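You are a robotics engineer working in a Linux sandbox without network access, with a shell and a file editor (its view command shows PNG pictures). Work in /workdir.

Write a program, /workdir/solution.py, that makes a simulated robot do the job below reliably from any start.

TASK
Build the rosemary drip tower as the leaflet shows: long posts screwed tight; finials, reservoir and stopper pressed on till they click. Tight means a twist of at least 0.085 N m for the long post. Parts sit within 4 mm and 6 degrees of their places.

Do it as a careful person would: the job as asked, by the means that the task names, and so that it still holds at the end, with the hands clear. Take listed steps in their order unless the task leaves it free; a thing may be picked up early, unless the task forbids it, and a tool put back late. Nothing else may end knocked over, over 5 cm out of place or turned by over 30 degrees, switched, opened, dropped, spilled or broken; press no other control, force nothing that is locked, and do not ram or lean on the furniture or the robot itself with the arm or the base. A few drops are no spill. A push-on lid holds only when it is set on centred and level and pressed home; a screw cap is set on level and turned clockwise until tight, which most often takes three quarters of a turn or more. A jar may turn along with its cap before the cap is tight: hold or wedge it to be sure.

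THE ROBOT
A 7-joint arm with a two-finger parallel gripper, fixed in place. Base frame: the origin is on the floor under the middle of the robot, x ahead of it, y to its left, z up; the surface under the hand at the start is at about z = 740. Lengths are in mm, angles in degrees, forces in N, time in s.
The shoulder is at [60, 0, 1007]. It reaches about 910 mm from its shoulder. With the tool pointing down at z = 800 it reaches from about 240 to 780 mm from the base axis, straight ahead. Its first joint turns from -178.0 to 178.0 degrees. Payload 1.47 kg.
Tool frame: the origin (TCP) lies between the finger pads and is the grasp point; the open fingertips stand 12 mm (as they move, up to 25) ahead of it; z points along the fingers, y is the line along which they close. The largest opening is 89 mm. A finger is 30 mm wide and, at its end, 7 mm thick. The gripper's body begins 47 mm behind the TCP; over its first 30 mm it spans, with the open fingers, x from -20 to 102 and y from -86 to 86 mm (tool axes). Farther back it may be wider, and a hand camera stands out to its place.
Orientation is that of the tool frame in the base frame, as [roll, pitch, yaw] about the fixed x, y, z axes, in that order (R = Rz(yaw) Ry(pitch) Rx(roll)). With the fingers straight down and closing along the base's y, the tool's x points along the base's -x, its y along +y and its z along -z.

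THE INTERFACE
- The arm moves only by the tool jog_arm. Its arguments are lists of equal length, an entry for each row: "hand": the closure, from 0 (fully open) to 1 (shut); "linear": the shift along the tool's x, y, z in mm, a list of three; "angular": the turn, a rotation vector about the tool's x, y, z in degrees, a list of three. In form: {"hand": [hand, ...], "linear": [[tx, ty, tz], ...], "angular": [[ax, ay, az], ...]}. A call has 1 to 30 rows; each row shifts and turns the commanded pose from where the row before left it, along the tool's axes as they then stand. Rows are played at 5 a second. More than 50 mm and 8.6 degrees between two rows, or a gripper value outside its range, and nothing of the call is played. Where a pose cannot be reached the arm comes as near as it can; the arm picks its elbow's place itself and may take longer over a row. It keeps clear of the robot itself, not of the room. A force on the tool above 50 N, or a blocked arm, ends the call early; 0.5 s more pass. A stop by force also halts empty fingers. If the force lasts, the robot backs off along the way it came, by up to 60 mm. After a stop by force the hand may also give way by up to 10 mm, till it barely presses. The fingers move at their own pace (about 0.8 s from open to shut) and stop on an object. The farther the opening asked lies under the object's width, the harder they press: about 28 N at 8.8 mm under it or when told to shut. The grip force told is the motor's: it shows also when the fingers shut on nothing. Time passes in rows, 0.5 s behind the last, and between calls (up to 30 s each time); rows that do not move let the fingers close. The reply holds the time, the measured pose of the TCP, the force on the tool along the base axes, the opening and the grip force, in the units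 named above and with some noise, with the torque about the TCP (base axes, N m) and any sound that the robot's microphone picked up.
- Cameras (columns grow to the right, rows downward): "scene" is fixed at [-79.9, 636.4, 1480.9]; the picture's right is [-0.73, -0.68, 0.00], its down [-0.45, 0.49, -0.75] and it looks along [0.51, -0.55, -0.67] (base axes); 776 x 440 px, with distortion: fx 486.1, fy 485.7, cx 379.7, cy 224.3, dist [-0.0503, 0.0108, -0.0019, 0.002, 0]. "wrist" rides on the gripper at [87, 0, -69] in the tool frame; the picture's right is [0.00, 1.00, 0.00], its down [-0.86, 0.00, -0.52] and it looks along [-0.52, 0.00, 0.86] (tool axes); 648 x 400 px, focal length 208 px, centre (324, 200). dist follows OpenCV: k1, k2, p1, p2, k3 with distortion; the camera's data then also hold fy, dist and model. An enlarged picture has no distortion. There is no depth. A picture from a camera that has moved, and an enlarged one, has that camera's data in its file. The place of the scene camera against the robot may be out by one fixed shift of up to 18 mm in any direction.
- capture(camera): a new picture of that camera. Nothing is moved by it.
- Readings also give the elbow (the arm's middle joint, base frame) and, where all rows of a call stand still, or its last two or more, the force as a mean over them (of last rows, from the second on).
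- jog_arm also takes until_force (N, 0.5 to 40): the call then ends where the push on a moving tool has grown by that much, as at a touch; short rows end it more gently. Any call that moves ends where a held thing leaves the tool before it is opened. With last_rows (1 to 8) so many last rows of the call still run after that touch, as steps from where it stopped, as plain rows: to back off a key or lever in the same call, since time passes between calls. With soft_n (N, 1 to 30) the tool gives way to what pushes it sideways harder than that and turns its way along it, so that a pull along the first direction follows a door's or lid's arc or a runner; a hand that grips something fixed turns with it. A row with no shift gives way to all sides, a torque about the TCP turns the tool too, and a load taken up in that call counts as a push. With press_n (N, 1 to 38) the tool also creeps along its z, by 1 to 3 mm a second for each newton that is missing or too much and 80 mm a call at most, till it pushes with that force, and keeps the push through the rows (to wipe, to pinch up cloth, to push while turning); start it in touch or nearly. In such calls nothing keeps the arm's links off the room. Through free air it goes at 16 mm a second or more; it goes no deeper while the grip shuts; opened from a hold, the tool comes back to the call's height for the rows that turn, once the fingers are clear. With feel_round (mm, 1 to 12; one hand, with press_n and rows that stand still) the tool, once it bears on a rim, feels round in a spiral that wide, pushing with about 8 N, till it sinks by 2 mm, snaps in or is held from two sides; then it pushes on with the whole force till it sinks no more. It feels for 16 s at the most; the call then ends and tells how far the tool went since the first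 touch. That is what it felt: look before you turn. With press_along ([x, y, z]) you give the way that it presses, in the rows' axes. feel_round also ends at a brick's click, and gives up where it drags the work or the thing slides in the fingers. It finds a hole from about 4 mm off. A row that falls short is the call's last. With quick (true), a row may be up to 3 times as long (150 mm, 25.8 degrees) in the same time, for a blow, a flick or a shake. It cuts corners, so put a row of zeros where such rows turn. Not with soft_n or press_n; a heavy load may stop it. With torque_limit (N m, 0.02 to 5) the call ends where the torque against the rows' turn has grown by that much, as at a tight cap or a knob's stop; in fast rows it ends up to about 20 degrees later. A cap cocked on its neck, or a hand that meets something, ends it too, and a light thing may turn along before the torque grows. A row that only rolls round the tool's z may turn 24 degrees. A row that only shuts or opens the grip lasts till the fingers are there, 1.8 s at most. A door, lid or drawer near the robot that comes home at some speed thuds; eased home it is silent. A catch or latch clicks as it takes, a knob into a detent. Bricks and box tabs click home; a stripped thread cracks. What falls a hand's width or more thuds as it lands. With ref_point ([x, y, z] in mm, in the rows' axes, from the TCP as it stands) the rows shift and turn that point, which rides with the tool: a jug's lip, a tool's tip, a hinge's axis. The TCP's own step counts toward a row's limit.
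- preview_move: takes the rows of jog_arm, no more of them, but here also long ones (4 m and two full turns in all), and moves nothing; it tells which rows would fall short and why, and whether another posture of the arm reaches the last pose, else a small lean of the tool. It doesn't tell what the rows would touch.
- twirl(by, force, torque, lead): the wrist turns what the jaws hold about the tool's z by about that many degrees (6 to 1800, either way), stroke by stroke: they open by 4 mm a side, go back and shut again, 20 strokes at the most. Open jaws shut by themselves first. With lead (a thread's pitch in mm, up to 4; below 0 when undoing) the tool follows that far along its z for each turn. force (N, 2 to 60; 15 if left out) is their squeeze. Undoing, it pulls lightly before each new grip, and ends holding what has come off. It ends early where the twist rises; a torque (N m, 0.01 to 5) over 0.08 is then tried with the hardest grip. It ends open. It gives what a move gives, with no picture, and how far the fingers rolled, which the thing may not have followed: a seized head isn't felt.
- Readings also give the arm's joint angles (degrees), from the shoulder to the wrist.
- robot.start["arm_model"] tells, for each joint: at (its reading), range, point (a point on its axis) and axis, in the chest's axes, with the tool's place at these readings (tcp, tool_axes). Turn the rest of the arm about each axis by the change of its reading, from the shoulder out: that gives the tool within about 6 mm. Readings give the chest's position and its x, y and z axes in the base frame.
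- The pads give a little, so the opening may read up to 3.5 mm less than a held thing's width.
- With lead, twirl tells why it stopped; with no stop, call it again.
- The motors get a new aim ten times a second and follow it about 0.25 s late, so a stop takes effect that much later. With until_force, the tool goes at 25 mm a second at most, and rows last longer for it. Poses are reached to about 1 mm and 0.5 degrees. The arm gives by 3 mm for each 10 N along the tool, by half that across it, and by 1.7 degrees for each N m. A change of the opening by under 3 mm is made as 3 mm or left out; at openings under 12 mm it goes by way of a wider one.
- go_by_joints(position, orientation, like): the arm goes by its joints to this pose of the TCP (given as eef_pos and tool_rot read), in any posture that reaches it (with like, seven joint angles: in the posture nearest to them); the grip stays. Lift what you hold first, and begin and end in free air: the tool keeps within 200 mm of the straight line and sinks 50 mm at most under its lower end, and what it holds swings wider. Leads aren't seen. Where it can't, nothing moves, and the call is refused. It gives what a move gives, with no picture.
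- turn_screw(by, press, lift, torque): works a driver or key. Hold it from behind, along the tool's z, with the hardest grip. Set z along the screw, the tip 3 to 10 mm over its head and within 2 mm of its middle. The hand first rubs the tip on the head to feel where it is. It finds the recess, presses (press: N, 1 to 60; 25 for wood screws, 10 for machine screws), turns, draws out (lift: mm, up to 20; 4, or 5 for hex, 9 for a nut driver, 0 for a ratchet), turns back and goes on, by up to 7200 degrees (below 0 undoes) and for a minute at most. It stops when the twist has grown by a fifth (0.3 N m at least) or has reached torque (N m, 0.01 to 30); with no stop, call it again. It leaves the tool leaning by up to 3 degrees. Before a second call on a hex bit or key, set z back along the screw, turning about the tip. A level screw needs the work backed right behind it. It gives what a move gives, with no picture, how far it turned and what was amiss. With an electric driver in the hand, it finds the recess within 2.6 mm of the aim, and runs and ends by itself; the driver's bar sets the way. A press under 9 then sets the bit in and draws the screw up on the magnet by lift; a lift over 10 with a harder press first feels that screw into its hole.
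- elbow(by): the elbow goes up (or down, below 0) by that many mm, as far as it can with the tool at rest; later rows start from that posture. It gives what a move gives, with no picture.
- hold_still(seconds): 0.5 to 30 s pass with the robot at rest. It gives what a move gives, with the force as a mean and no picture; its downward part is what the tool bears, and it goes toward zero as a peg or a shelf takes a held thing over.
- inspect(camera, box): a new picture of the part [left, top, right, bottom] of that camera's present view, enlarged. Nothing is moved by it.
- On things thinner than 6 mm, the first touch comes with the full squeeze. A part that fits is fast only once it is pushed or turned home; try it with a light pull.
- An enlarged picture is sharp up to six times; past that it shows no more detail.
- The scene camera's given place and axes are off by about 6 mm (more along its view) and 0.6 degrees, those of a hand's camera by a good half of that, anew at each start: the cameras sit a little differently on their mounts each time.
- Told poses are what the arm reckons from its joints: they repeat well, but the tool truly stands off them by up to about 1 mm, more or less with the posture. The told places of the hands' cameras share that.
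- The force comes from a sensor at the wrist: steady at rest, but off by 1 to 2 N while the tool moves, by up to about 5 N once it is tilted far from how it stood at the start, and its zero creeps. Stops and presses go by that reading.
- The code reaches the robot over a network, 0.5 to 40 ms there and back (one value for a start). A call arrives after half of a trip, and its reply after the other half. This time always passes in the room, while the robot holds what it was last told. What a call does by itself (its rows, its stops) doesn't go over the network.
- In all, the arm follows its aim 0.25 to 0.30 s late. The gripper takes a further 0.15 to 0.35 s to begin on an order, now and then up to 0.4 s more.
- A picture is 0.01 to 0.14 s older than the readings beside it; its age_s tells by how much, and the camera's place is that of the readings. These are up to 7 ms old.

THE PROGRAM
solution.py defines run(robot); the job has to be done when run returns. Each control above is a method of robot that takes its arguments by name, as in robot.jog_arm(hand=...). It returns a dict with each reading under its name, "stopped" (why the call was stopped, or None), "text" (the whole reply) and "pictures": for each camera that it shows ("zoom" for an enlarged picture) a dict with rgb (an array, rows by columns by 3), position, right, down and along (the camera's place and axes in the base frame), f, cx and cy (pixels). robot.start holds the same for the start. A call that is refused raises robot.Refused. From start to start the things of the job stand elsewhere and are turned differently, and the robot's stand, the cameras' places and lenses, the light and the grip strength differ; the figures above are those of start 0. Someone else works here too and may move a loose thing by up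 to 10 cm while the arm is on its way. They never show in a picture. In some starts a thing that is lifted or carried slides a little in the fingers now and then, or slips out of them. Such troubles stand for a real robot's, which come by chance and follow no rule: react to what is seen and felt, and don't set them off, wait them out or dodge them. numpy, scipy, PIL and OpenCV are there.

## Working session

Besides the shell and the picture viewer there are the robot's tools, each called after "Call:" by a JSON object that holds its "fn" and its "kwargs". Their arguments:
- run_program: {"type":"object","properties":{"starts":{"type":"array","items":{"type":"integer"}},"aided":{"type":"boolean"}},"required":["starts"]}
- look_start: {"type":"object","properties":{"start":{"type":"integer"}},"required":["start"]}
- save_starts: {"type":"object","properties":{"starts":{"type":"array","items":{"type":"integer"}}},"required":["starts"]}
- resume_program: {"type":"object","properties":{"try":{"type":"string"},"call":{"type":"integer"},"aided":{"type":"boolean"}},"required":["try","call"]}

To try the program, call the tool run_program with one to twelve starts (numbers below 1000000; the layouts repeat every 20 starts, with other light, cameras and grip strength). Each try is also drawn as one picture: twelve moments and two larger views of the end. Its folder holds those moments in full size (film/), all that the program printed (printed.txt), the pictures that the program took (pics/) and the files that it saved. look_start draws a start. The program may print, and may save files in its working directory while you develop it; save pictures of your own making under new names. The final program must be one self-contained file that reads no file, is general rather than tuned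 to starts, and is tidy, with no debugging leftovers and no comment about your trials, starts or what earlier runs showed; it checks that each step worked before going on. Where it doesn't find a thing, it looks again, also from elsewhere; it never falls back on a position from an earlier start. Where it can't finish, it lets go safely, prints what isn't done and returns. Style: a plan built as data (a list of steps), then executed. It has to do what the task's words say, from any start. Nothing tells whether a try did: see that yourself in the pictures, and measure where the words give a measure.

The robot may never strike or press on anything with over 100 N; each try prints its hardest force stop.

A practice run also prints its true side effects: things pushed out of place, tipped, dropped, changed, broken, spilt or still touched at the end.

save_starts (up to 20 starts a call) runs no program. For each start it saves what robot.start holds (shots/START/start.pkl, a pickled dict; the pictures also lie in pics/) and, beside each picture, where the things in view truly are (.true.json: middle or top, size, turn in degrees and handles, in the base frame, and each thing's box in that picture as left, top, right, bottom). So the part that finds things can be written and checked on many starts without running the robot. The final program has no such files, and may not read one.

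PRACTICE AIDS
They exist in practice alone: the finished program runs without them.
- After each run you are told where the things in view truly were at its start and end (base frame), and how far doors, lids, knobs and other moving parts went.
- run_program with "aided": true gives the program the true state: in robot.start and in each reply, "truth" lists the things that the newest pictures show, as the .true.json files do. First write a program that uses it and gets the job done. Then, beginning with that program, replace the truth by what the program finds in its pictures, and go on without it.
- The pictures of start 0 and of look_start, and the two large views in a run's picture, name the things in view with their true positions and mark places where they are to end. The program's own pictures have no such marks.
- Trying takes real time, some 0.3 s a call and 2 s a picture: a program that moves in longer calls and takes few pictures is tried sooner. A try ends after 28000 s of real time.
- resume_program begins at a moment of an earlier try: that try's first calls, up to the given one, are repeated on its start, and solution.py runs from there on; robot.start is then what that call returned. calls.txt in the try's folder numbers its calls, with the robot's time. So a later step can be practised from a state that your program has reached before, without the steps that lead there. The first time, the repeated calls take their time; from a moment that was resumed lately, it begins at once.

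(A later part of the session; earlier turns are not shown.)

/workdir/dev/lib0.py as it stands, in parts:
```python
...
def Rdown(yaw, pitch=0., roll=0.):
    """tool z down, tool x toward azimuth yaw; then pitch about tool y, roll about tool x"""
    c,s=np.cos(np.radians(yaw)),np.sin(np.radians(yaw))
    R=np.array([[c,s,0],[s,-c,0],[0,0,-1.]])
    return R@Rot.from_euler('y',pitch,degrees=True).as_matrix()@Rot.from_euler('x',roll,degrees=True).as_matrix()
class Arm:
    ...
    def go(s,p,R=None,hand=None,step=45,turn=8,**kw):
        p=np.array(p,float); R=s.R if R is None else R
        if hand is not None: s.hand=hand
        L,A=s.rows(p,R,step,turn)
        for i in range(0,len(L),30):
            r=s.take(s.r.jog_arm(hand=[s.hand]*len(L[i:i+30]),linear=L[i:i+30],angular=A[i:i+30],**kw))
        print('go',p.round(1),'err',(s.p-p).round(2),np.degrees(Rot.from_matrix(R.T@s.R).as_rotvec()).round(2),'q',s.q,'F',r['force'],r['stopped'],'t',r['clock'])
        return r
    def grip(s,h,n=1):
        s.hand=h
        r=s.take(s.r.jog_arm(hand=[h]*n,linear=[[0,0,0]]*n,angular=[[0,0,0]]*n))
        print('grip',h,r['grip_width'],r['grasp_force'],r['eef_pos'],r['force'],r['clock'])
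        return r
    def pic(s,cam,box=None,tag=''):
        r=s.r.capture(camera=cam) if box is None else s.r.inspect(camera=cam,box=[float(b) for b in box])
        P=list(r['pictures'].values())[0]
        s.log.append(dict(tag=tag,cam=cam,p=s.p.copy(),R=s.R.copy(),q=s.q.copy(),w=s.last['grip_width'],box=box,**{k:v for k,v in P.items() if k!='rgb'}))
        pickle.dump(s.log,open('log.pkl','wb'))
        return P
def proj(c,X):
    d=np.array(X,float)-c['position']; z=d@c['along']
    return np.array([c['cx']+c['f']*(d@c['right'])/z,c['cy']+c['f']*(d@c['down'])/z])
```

Call:
{"fn": "run_program", "kwargs": {"starts": [4], "aided": true}}

```text
start 4: the program ran to its end; ended at 47 s after 46 calls; force stops 0; side effects: none; picture: runs/005_start4/film.png
truly, at the start (base frame, mm): tower base middle [516.0, -17.0, 757.0], turned -85.0 degrees; short post middle [452.0, 254.0, 791.0], turned -75.0 degrees; short post middle [466.0, 201.0, 791.0], turned -75.0 degrees; short post middle [479.0, 148.0, 791.0], turned -75.0 degrees; ring shelf middle [546.0, -231.0, 745.0], turned 105.0 degrees; ring shelf middle [598.0, -423.0, 745.0], turned -76.0 degrees; drip dish middle [363.0, 111.0, 747.0], turned 178.0 degrees; small carafe middle [257.0, 112.0, 773.0], turned 120.0 degrees; infusion cup middle [305.0, 212.0, 770.0], turned 149.0 degrees; steel filter middle [478.0, 367.0, 766.0], turned -33.0 degrees; rosemary pod middle [312.0, -301.0, 769.0], turned 127.0 degrees; spreader lid middle [391.0, -502.0, 748.0], turned 88.0 degrees; drip valve middle [413.0, -361.0, 761.0], turned 168.0 degrees; long post middle [504.0, 268.0, 810.0], turned -75.0 degrees; finial middle [546.0, 389.0, 751.0], turned 147.0 degrees; long post middle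 [518.0, 214.0, 810.0], turned -75.0 degrees
truly, at the end (base frame, mm): tower base middle [516.0, -17.0, 757.0], turned -85.0 degrees; short post middle [452.0, 254.0, 791.0], turned -75.0 degrees; short post middle [466.0, 201.0, 791.0], turned -75.0 degrees; short post middle [479.0, 148.0, 791.0], turned -75.0 degrees; ring shelf middle [546.0, -231.0, 745.0], turned 105.0 degrees; ring shelf middle [598.0, -423.0, 745.0], turned -76.0 degrees; drip dish middle [363.0, 111.0, 747.0], turned 178.0 degrees; small carafe middle [257.0, 112.0, 773.0], turned 120.0 degrees; infusion cup middle [305.0, 212.0, 770.0], turned 149.0 degrees; steel filter middle [478.0, 367.0, 766.0], turned -33.0 degrees; rosemary pod middle [312.0, -301.0, 769.0], turned 127.0 degrees; spreader lid middle [391.0, -502.0, 748.0], turned 88.0 degrees; drip valve middle [413.0, -361.0, 761.0], turned 168.0 degrees; long post middle [504.0, 268.0, 810.0], turned -75.0 degrees; finial middle [546.0, 389.0, 751.0], turned 147.0 degrees; long post middle [518.0, 214.0, 810.0], turned -75.0 degrees
  77.9  -9.5] F [-0.3, 0.1, 0.2] None t 10.0
grip 0 88.8 0.1 [330.8, 230.4, 1050.2] [-0.2, 0.3, 0.2] 11.7
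go [ 330.  230. 1050.] err [-0.3 -0.9  0.2] [-0.3   0.1   0.08] q [ 36.7 -24.7   2.9 127.2   1.4  77.2 -94. ] F [-0.3, 0.2, 0.0] None t 14.7
grip 0.35 58.1 0.1 [329.4, 229.3, 1050.2] [-0.4, 0.3, 0.0] 16.3
grip 1 0.0 15.0 [329.4, 229.3, 1050.1] [-0.6, 0.2, -0.3] 17.8
go [ 330.  230. 1050.] err [0.2 1.1 0.7] [ 0.15 -0.1   0.06] q [ 34.8 -19.9  25.7 127.5 -30.1  83.5 -67.8] F [1.6, -1.0, -0.5] None t 19.7
grip 0 88.8 0.1 [330.1, 230.9, 1050.4] [1.6, -1.3, -0.2] 21.2
go [ 330.  230. 1050.] err [ 0.5 -0.7 -0.6] [-0.    0.   -0.12] q [ 20.7 -25.4  15.8 126.8   6.8  77.8  -9.5] F [-0.2, 0.2, 0.2] None t 24.4
go [ 330.  230. 1050.] err [-0.2  0.   0.1] [ 0.4  -0.04  0.2 ] q [ 16.5 -25.2  40.2 128.6 -23.4  79.6  16. ] F [1.3, -1.6, -0.3] None t 26.1
go [ 330.  230. 1050.] err [-0.8 -0.2  0.8] [-0.1  -0.15 -0.03] q [ 20.5 -15.1  -3.3 124.   34.4  90.8 -31.4] F [-3.1, 0.8, 0.5] None t 28.7
go [ 330.  230. 1050.] err [ 0.2 -0.4 -0.4] [ 0.   -0.3   0.28] q [ 21.3 -25.1  15.4 126.6   6.6  78.1  -8.8] F [-0.6, 0.4, -0.3] None t 30.3
grip 0 88.8 0.1 [330.1, 229.7, 1049.8] [-0.5, 0.2, 0.0] 31.0
grip 0.2 71.0 0.0 [330.1, 229.7, 1049.7] [-0.4, 0.2, 0.0] 32.4
grip 0.4 52.8 0.0 [330.1, 229.7, 1049.7] [-0.3, 0.4, 0.0] 33.5
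grip 0.6 36.0 0.0 [330.1, 229.7, 1049.7] [-0.3, 0.3, -0.2] 34.9
grip 0.8 18.2 0.0 [330.1, 229.7, 1049.7] [-0.5, 0.2, 0.0] 36.2
grip 0.9 7.9 0.0 [330.1, 229.7, 1049.7] [-0.3, 0.0, -0.1] 37.4
grip 1 0.0 22.3 [330.1, 229.7, 1049.7] [-0.3, 0.4, 0.0] 38.5
grip 0 88.8 0.0 [330.1, 229.7, 1049.7] [-0.3, 0.3, 0.0] 40.3
clock: 40.3
eef_pos: [330.1, 229.7, 1049.7]
tool_rot: [-179.9, 0.3, 42.9]
force: [-0.3, 0.3, 0.0]
mean force: [-0.31, 0.32, -0.03]
torque: [-0.04, -0.04, 0.0]
grip_width: 88.8
grasp_force: 0.0
joint angles: [21.4, -25.1, 15.4, 126.6, 6.6, 78.1, -8.9]
elbow: [-18.0, -16.0, 1294.1]
joints allow a turn about the tool's z of: [170.0, -180.0]
chest position: [-0.0, 0.1, 1007.1]
chest axes: [[1.0, 0.0, 0.0], [0.0, 1.0, 0.0], [0.0, 0.0, 1.0]]
go [ 380.  250. 1000.] err [ 0.4  0.5 -0.4] [-0.22  0.1  -0.29] q [ 20.6 -25.5  15.8 139.8   9.2  49.9  -7.5] F [0.4, 0.3, -0.6] None t 41.4
go [ 480.    0. 1000.] err [-0.8  0.4 -0.2] [0.15 0.   0.19] q [ -0.8 -21.7   0.7 137.7   0.6  49.1  -0.3] F [0.8, 0.1, -0.4] None t 44.0
go [ 450. -300. 1000.] err [ 0.8 -0.7  0.5] [-0.06  0.1  -0.16] q [-19.5  -7.7 -17.4 124.1  -3.4  48.1   2.3] F [0.9, -0.2, -0.4] None t 46.9
```

```bash
cd /workdir; ls runs/005_start4 runs/005_start4/pics | head -30; cat > dev/mont.py <<'EOF'
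import sys,cv2,numpy as np
def mont(files,out,cols=2,scale=1.):
    ims=[cv2.imread(f) if isinstance(f,str) else f for f in files]
    if scale!=1: ims=[cv2.resize(i,None,fx=scale,fy=scale,interpolation=cv2.INTER_AREA) for i in ims]
    h=max(i.shape[0] for i in ims);w=max(i.shape[1] for i in ims)
    rows=(len(ims)+cols-1)//cols
    M=np.zeros((rows*h,cols*w,3),np.uint8)
    for k,i in enumerate(ims): M[(k//cols)*h:(k//cols)*h+i.shape[0],(k%cols)*w:(k%cols)*w+i.shape[1]]=i
    cv2.imwrite(out,M)
if __name__=='__main__': mont(sys.argv[4:],sys.argv[1],int(sys.argv[2]),float(sys.argv[3]))
EOF
python3 - <<'EOF'
import sys; sys.path.insert(0,'dev')
from mont import *
import glob
f=sorted(glob.glob('runs/005_start4/pics/*_zoom.png'))
mont([cv2.imread(x)[:,150:630] for x in f],'/tmp/a.png',4,.9)
f=sorted(glob.glob('runs/005_start4/pics/*_wrist.png'))
mont([f[1],f[3],f[7]]+f[8:],'/tmp/b.png',2)
EOF
```

```text
runs/005_start4:
calls.txt
film
film.png
log.pkl
pics
printed.txt
solution.py

runs/005_start4/pics:
000_scene.json
000_scene.png
000_wrist.json
000_wrist.png
003_zoom.json
003_zoom.png
006_zoom.json
006_zoom.png
008_zoom.json
008_zoom.png
010_zoom.json
010_zoom.png
013_zoom.json
013_zoom.png
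015_zoom.json
015_zoom.png
017_zoom.json
017_zoom.png
019_zoom.json
019_zoom.png
```

View /tmp/a.png

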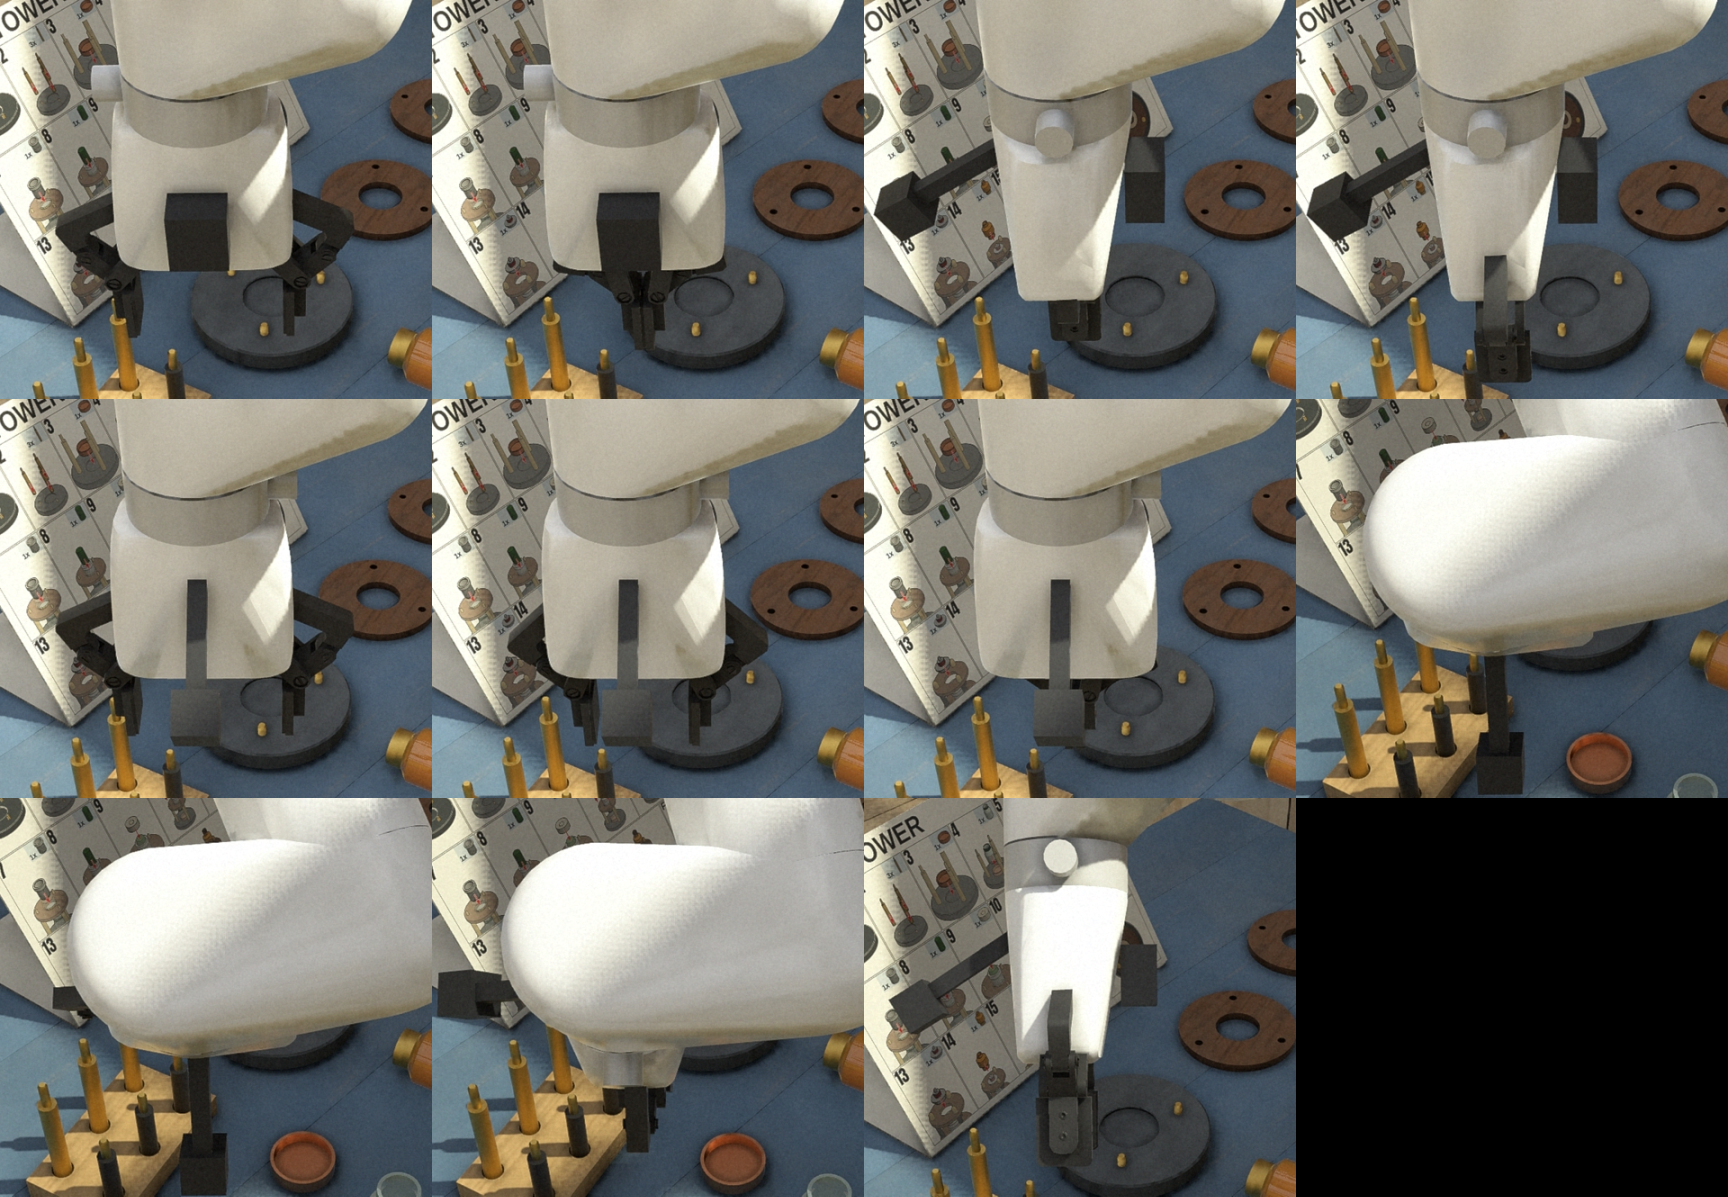

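View /tmp/b.png

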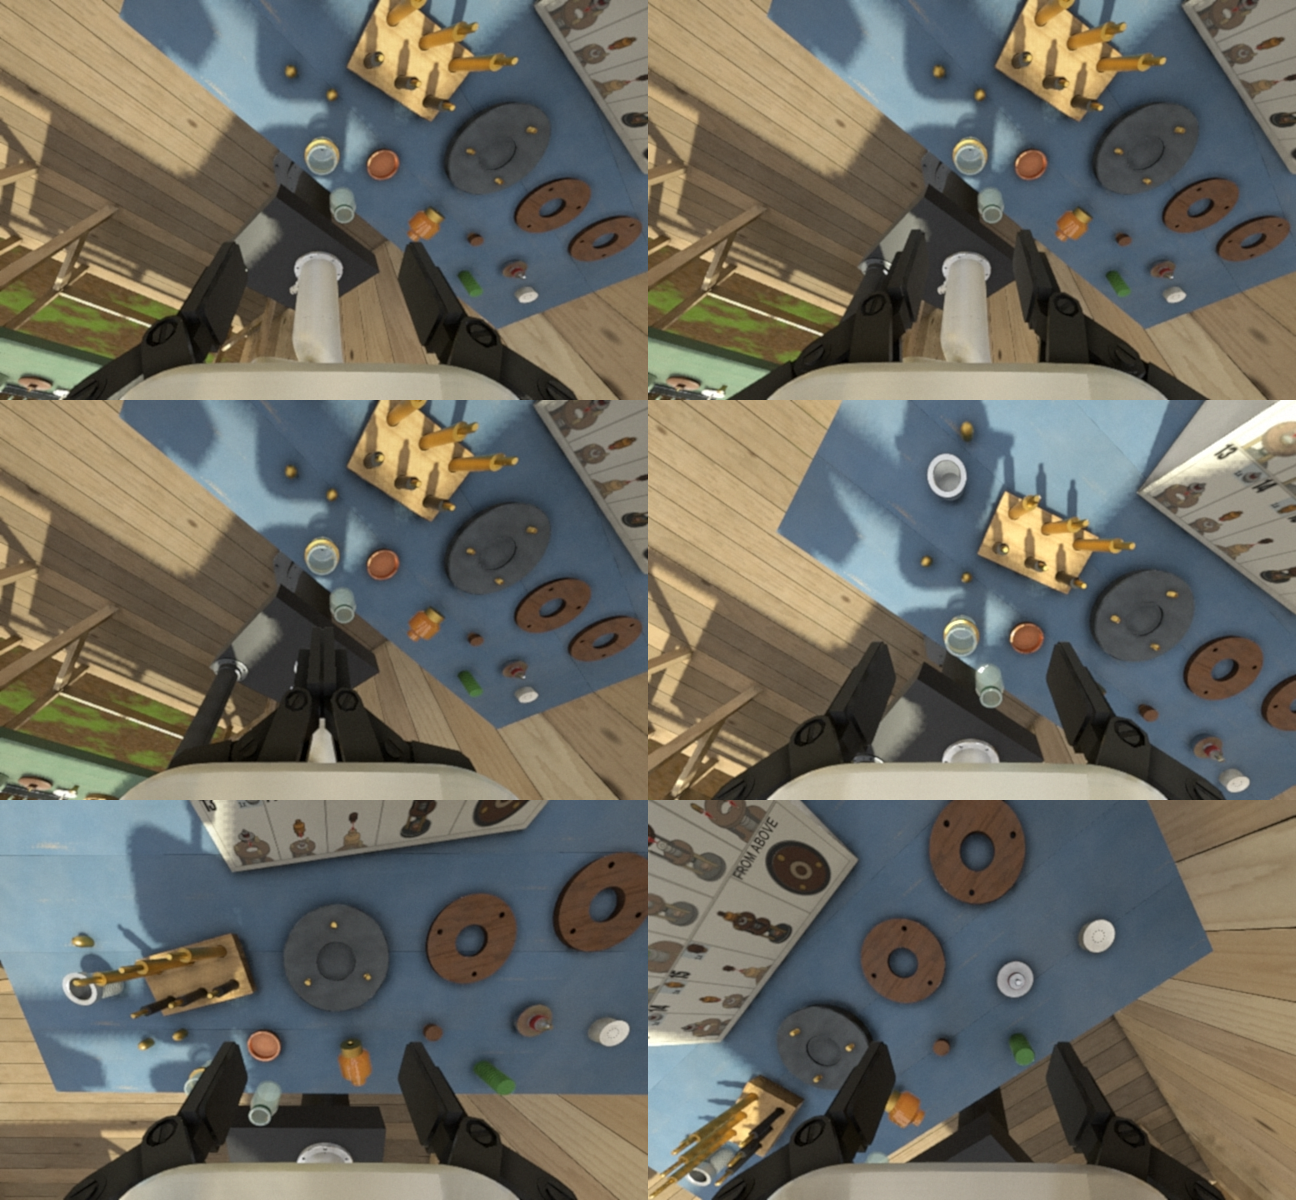

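```bash
cd /workdir; python3 - <<'EOF'
import pickle,numpy as np,cv2,glob
L=pickle.load(open('runs/005_start4/log.pkl','rb'))
c=[l for l in L if l['tag']=='top'][1]
for u,v,z in [(353,262,765),(433,232,755),(146,243,751),(180,235,751),(80,141,751),(234,71,740),(527,27,740)]:
    d=c['along']+c['right']*(u-c['cx'])/c['f']+c['down']*(v-c['cy'])/c['f']
    print((c['position']+d*(z-c['position'][2])/d[2]).round())
EOF
cat > dev/e2.py <<'EOF'
def run(robot):
    a=Arm(robot); sc=robot.start['pictures']['scene']
    p=np.array([330,230,1050.])
    def shot(tag):
        u=proj(sc,a.p-60*a.R[:,2]); a.pic('scene',[max(0,u[0]-150),max(0,u[1]-85),u[0]+150,u[1]+85],tag)
    a.go([380,0,1050],Rdown(-120))
    a.go(p,Rdown(-47))
    v=p-sc['position']; az=np.degrees(np.arctan2(v[1],v[0])); el=np.degrees(np.arctan2(-v[2],np.hypot(v[0],v[1])))
    a.go(p,Rdown(az,-el+5)); print(a.R[:,0],v/np.linalg.norm(v)); shot('yz0')
    a.grip(.33); shot('yz33'); a.grip(.8); shot('yz80'); a.grip(0)
    a.go(p,Rdown(az))
    def zoom(X,half,tag):
        P=np.array(X,float)
        c=dict(position=a.p+a.R@[87,0,-69],right=a.R@[0,1,0],down=a.R@[-.856,0,-.517],along=a.R@[-.517,0,.856],f=208.4,cx=324,cy=200)
        u=proj(c,P); h=max(33,half*208.4/((P-c['position'])@c['along']))
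        a.pic('wrist',[max(0,u[0]-1.62*h),max(0,u[1]-h),min(648,u[0]+1.62*h),min(400,u[1]+h)],tag)
    B=np.array([516,-17,762.])
    for yaw in [-135,-70,0,70,135]:
        a.go([500,-17,925],Rdown(yaw)); zoom(B,95,'base')
    a.go([450,-17,925],Rdown(0,25)); zoom(B,95,'base')
    a.go([500,-17,840],Rdown(0,-20)); zoom(B,95,'base')
    a.go([500,-17,925],Rdown(0))
    T=[('ring',546,-231,745,80),('valve',413,-361,761,36),('lid',391,-502,748,30),('pod',312,-301,769,36),('stopper',400,-160,752,30),('res',375,-35,765,60),('dish',363,111,747,36),('carafe',257,112,773,42),('cup',305,212,770,42),('filter',478,367,766,38),('finial',546,389,751,20),('short',466,201,800,60),('long',518,214,820,75)]
    for n,x,y,z,h in T:
        yaw=np.degrees(np.arctan2(y,x-60)); X=np.array([x,y,z],float)
        zz=960 if n in('short','long','filter','finial') else 900
        for dy,pitch,back in [(0,0,20),(-70,-20,60)]:
            R=Rdown(yaw+dy,pitch); e=Rdown(yaw+dy)[:,0]
            a.go([x+back*e[0],y+back*e[1],zz],R); zoom(X,h,n)
EOF
cat dev/lib0.py dev/e2.py > solution.py
```

```text
[337. -50. 765.]
[ 390. -189.  755.]
[366. 323. 751.]
[382. 258. 751.]
[543. 384. 751.]
[643. 134. 740.]
[ 696. -284.  740.]
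```

```bash
cd /workdir; sed -i "s/('stopper',400,-160,752,30),('res',375,-35,765,60)/('stopper',390,-189,752,30),('res',337,-50,765,60)/" dev/e2.py; cat dev/lib0.py dev/e2.py > solution.py
```

```text
(no output)
```

Call:
{"fn": "run_program", "kwargs": {"starts": [4], "aided": true}}

```text
start 4: the program ran to its end; ended at 98 s after 77 calls; force stops 0; side effects: none; picture: runs/006_start4/film.png
truly, at the start (base frame, mm): tower base middle [516.0, -17.0, 757.0], turned -85.0 degrees; short post middle [452.0, 254.0, 791.0], turned -75.0 degrees; short post middle [466.0, 201.0, 791.0], turned -75.0 degrees; short post middle [479.0, 148.0, 791.0], turned -75.0 degrees; ring shelf middle [546.0, -231.0, 745.0], turned 105.0 degrees; ring shelf middle [598.0, -423.0, 745.0], turned -76.0 degrees; drip dish middle [363.0, 111.0, 747.0], turned 178.0 degrees; small carafe middle [257.0, 112.0, 773.0], turned 120.0 degrees; infusion cup middle [305.0, 212.0, 770.0], turned 149.0 degrees; steel filter middle [478.0, 367.0, 766.0], turned -33.0 degrees; rosemary pod middle [312.0, -301.0, 769.0], turned 127.0 degrees; spreader lid middle [391.0, -502.0, 748.0], turned 88.0 degrees; drip valve middle [413.0, -361.0, 761.0], turned 168.0 degrees; long post middle [504.0, 268.0, 810.0], turned -75.0 degrees; finial middle [546.0, 389.0, 751.0], turned 147.0 degrees; long post middle [518.0, 214.0, 810.0], turned -75.0 degrees
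truly, at the end (base frame, mm): tower base middle [516.0, -17.0, 757.0], turned -85.0 degrees; short post middle [452.0, 254.0, 791.0], turned -75.0 degrees; short post middle [466.0, 201.0, 791.0], turned -75.0 degrees; short post middle [479.0, 148.0, 791.0], turned -75.0 degrees; ring shelf middle [546.0, -231.0, 745.0], turned 105.0 degrees; ring shelf middle [598.0, -423.0, 745.0], turned -76.0 degrees; drip dish middle [363.0, 111.0, 747.0], turned 178.0 degrees; small carafe middle [257.0, 112.0, 773.0], turned 120.0 degrees; infusion cup middle [305.0, 212.0, 770.0], turned 149.0 degrees; steel filter middle [478.0, 367.0, 766.0], turned -33.0 degrees; spreader lid middle [391.0, -502.0, 748.0], turned 88.0 degrees; drip valve middle [413.0, -361.0, 761.0], turned 168.0 degrees; long post middle [504.0, 268.0, 810.0], turned -75.0 degrees; finial middle [546.0, 389.0, 751.0], turned 147.0 degrees; long post middle [518.0, 214.0, 810.0], turned -75.0 degrees; finial middle [383.0, 263.0, 751.0], turned -53.0 degrees
0.9  38.6 137.9   8.6  50.7  -7.1] F [-0.3, 0.2, 0.2] None t 53.6
go [ 379.8 -248.1  900. ] err [ 0.31 -0.58  1.  ] [ 0.21 -0.1   0.56] q [-76.2   1.5  30.2 126.3  17.   65.4  45.5] F [-0.4, 0.8, -0.3] None t 56.1
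go [356.7 -53.6 900. ] err [-0.78  0.35 -1.7 ] [-0.2  -0.2  -0.33] q [-48.2 -35.6  37.3 154.7  24.3  57.7 -20.3] F [-0.1, 0.2, -0.1] None t 59.1
go [ 347.2 -109.1  900. ] err [ 0.02 -0.27  0.8 ] [ 0.39 -0.2   0.25] q [-71.8 -21.   38.2 143.7  28.4  71.   29.8] F [-0.6, 0.7, 0.1] None t 61.6
go [381.8 117.9 900. ] err [-0.98  0.92 -0.6 ] [-0.3  -0.1  -0.28] q [-34.3 -31.9  52.4 147.   29.4  57.6 -23.8] F [-0.7, 0.3, 0.2] None t 64.8
go [401.7  65.1 900. ] err [-0.16 -0.92 -0.7 ] [ 0.11 -0.1   0.3 ] q [-61.3 -17.4  59.5 136.3  30.8  71.   30.4] F [-1.6, 0.8, 0.5] None t 67.3
go [274.4 121.9 900. ] err [-0.89 -0.28 -0.4 ] [-0.2   0.1  -0.38] q [ -1.6 -49.8  30.8 163.3  25.5  64.4 -22.1] F [0.1, 0.5, 0.3] None t 70.5
go [302.7  73.1 900. ] err [0.89 0.67 0.9 ] [ 0.01 -0.4   0.02] q [-25.2 -30.2  28.  152.   27.1  74.4  26.1] F [-1.9, 0.7, 0.9] None t 73.1
go [320.1 225.1 900. ] err [-0.32 -0.39 -0.5 ] [-0.1   0.2  -0.03] q [ -1.7 -25.8  41.3 147.7  20.7  53.9 -16.7] F [-0.2, 0.7, 0.1] None t 75.8
go [357.4 182.8 900. ] err [0.19 0.11 0.3 ] [-0.04 -0.1   0.44] q [-19.1 -10.9  39.9 136.5  23.8  67.7  36.9] F [-2.0, 0.8, 0.5] None t 78.4
go [493.  380.2 960. ] err [-0.63  0.4   0.1 ] [-0.3  -0.1  -0.22] q [  2.2  29.2  50.2  90.  -23.5  71.9  14.7] F [-0.2, 0.2, -0.2] None t 80.9
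go [530.6 338.2 960. ] err [-0.92  0.23 -0.2 ] [ 0.49 -0.1  -0.02] q [ 1.8 35.8 39.4 77.  -3.4 82.1 66.4] F [-1.8, 0.7, 0.6] None t 83.5
go [561.6 401.5 960. ] err [ 0.69  0.1  -0.2 ] [-0.    0.   -0.33] q [ 13.5  43.   42.5  66.  -27.9  80.7  13.3] F [-0.1, 0.4, 0.0] None t 85.8
go [597.3 357.8 960. ] err [-0.45  1.09 -0.4 ] [-0.21 -0.    0.26] q [15.8 56.  32.1 38.8 -7.7 97.8 68. ] F [-1.7, 0.8, 0.5] None t 88.4
go [483.9 209.9 960. ] err [ 0.58 -1.47 -0.8 ] [ 0.   -0.   -0.06] q [-23.2   1.7  49.8 117.1  -1.5  61.8   0.9] F [-0.2, 0.7, -0.4] None t 90.7
go [509.4 159.6 960. ] err [0.29 0.62 0.4 ] [-0.06 -0.1  -0.15] q [-26.9  13.6  42.5 105.3   8.3  75.2  56.3] F [-1.4, 0.9, 0.3] None t 93.3
go [536.1 222.5 960. ] err [ 0.08 -0.67  0.7 ] [ 0.    0.1  -0.16] q [-22.1  16.8  52.5 104.3 -14.5  65.9  10.1] F [-0.4, 0.4, 0.2] None t 95.6
go [560.5 171.6 960. ] err [-0.46  0.39 -0.8 ] [ 0.12 -0.1   0.04] q [-19.6  24.3  38.4  92.4   3.1  77.6  61.6] F [-1.5, 0.9, 0.3] None t 98.2
```

```bash
cd /workdir; ls runs; cat > dev/ld.py <<'EOF'
import pickle,glob,cv2,numpy as np,json
def load(run):
    d=glob.glob(f'/workdir/runs/{run}*')[0]
    L=pickle.load(open(d+'/log.pkl','rb'))
    f=[x for x in sorted(glob.glob(d+'/pics/*.png')) if '/000_' not in x]
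    assert len(f)==len(L),(len(f),len(L))
    for l,x in zip(L,f): l['file']=x; l['rgb']=cv2.imread(x)[:,:,::-1].copy()
    return L
EOF
python3 - <<'EOF'
import sys; sys.path.insert(0,'dev')
from ld import *; from lib0 import proj; from mont import mont
L=load('006'); L5=load('005')
def grid(c,ax):
    im=cv2.resize(c['rgb'][:,:,::-1],None,fx=2,fy=2,interpolation=cv2.INTER_CUBIC)
    im=(255*(im/255.)**.6).astype(np.uint8)
    for a in range(-100,101,20):
        e=np.eye(3)[ax]
        u=[2*proj(c,c['p']+c['R']@(e*a+[0,0,z])) for z in (-160,40)]
        cv2.line(im,tuple(u[0].astype(int)),tuple(u[1].astype(int)),(0,255,0),1); cv2.putText(im,str(a),tuple(u[1].astype(int)),0,.5,(0,0,255),2)
    for z in range(-160,41,20):
        u=[2*proj(c,c['p']+c['R']@(e*a+[0,0,z])) for a in (-100,100)]
        cv2.line(im,tuple(u[0].astype(int)),tuple(u[1].astype(int)),(0,255,0),1); cv2.putText(im,str(z),tuple(u[1].astype(int)),0,.5,(0,0,255),2)
    return im[:,380:1200]
mont([grid(L[1],1),grid([l for l in L5 if l['tag']=='f0'][0],0)],'/tmp/a.png',2)
mont([l['rgb'][:,:,::-1] for l in L[10:22]],'/tmp/b.png',3)
mont([l['rgb'][:,:,::-1] for l in L[22:]],'/tmp/c.png',3)
EOF
```

```text
002_start1
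003_start1
004_start4
005_start4
006_start4
```

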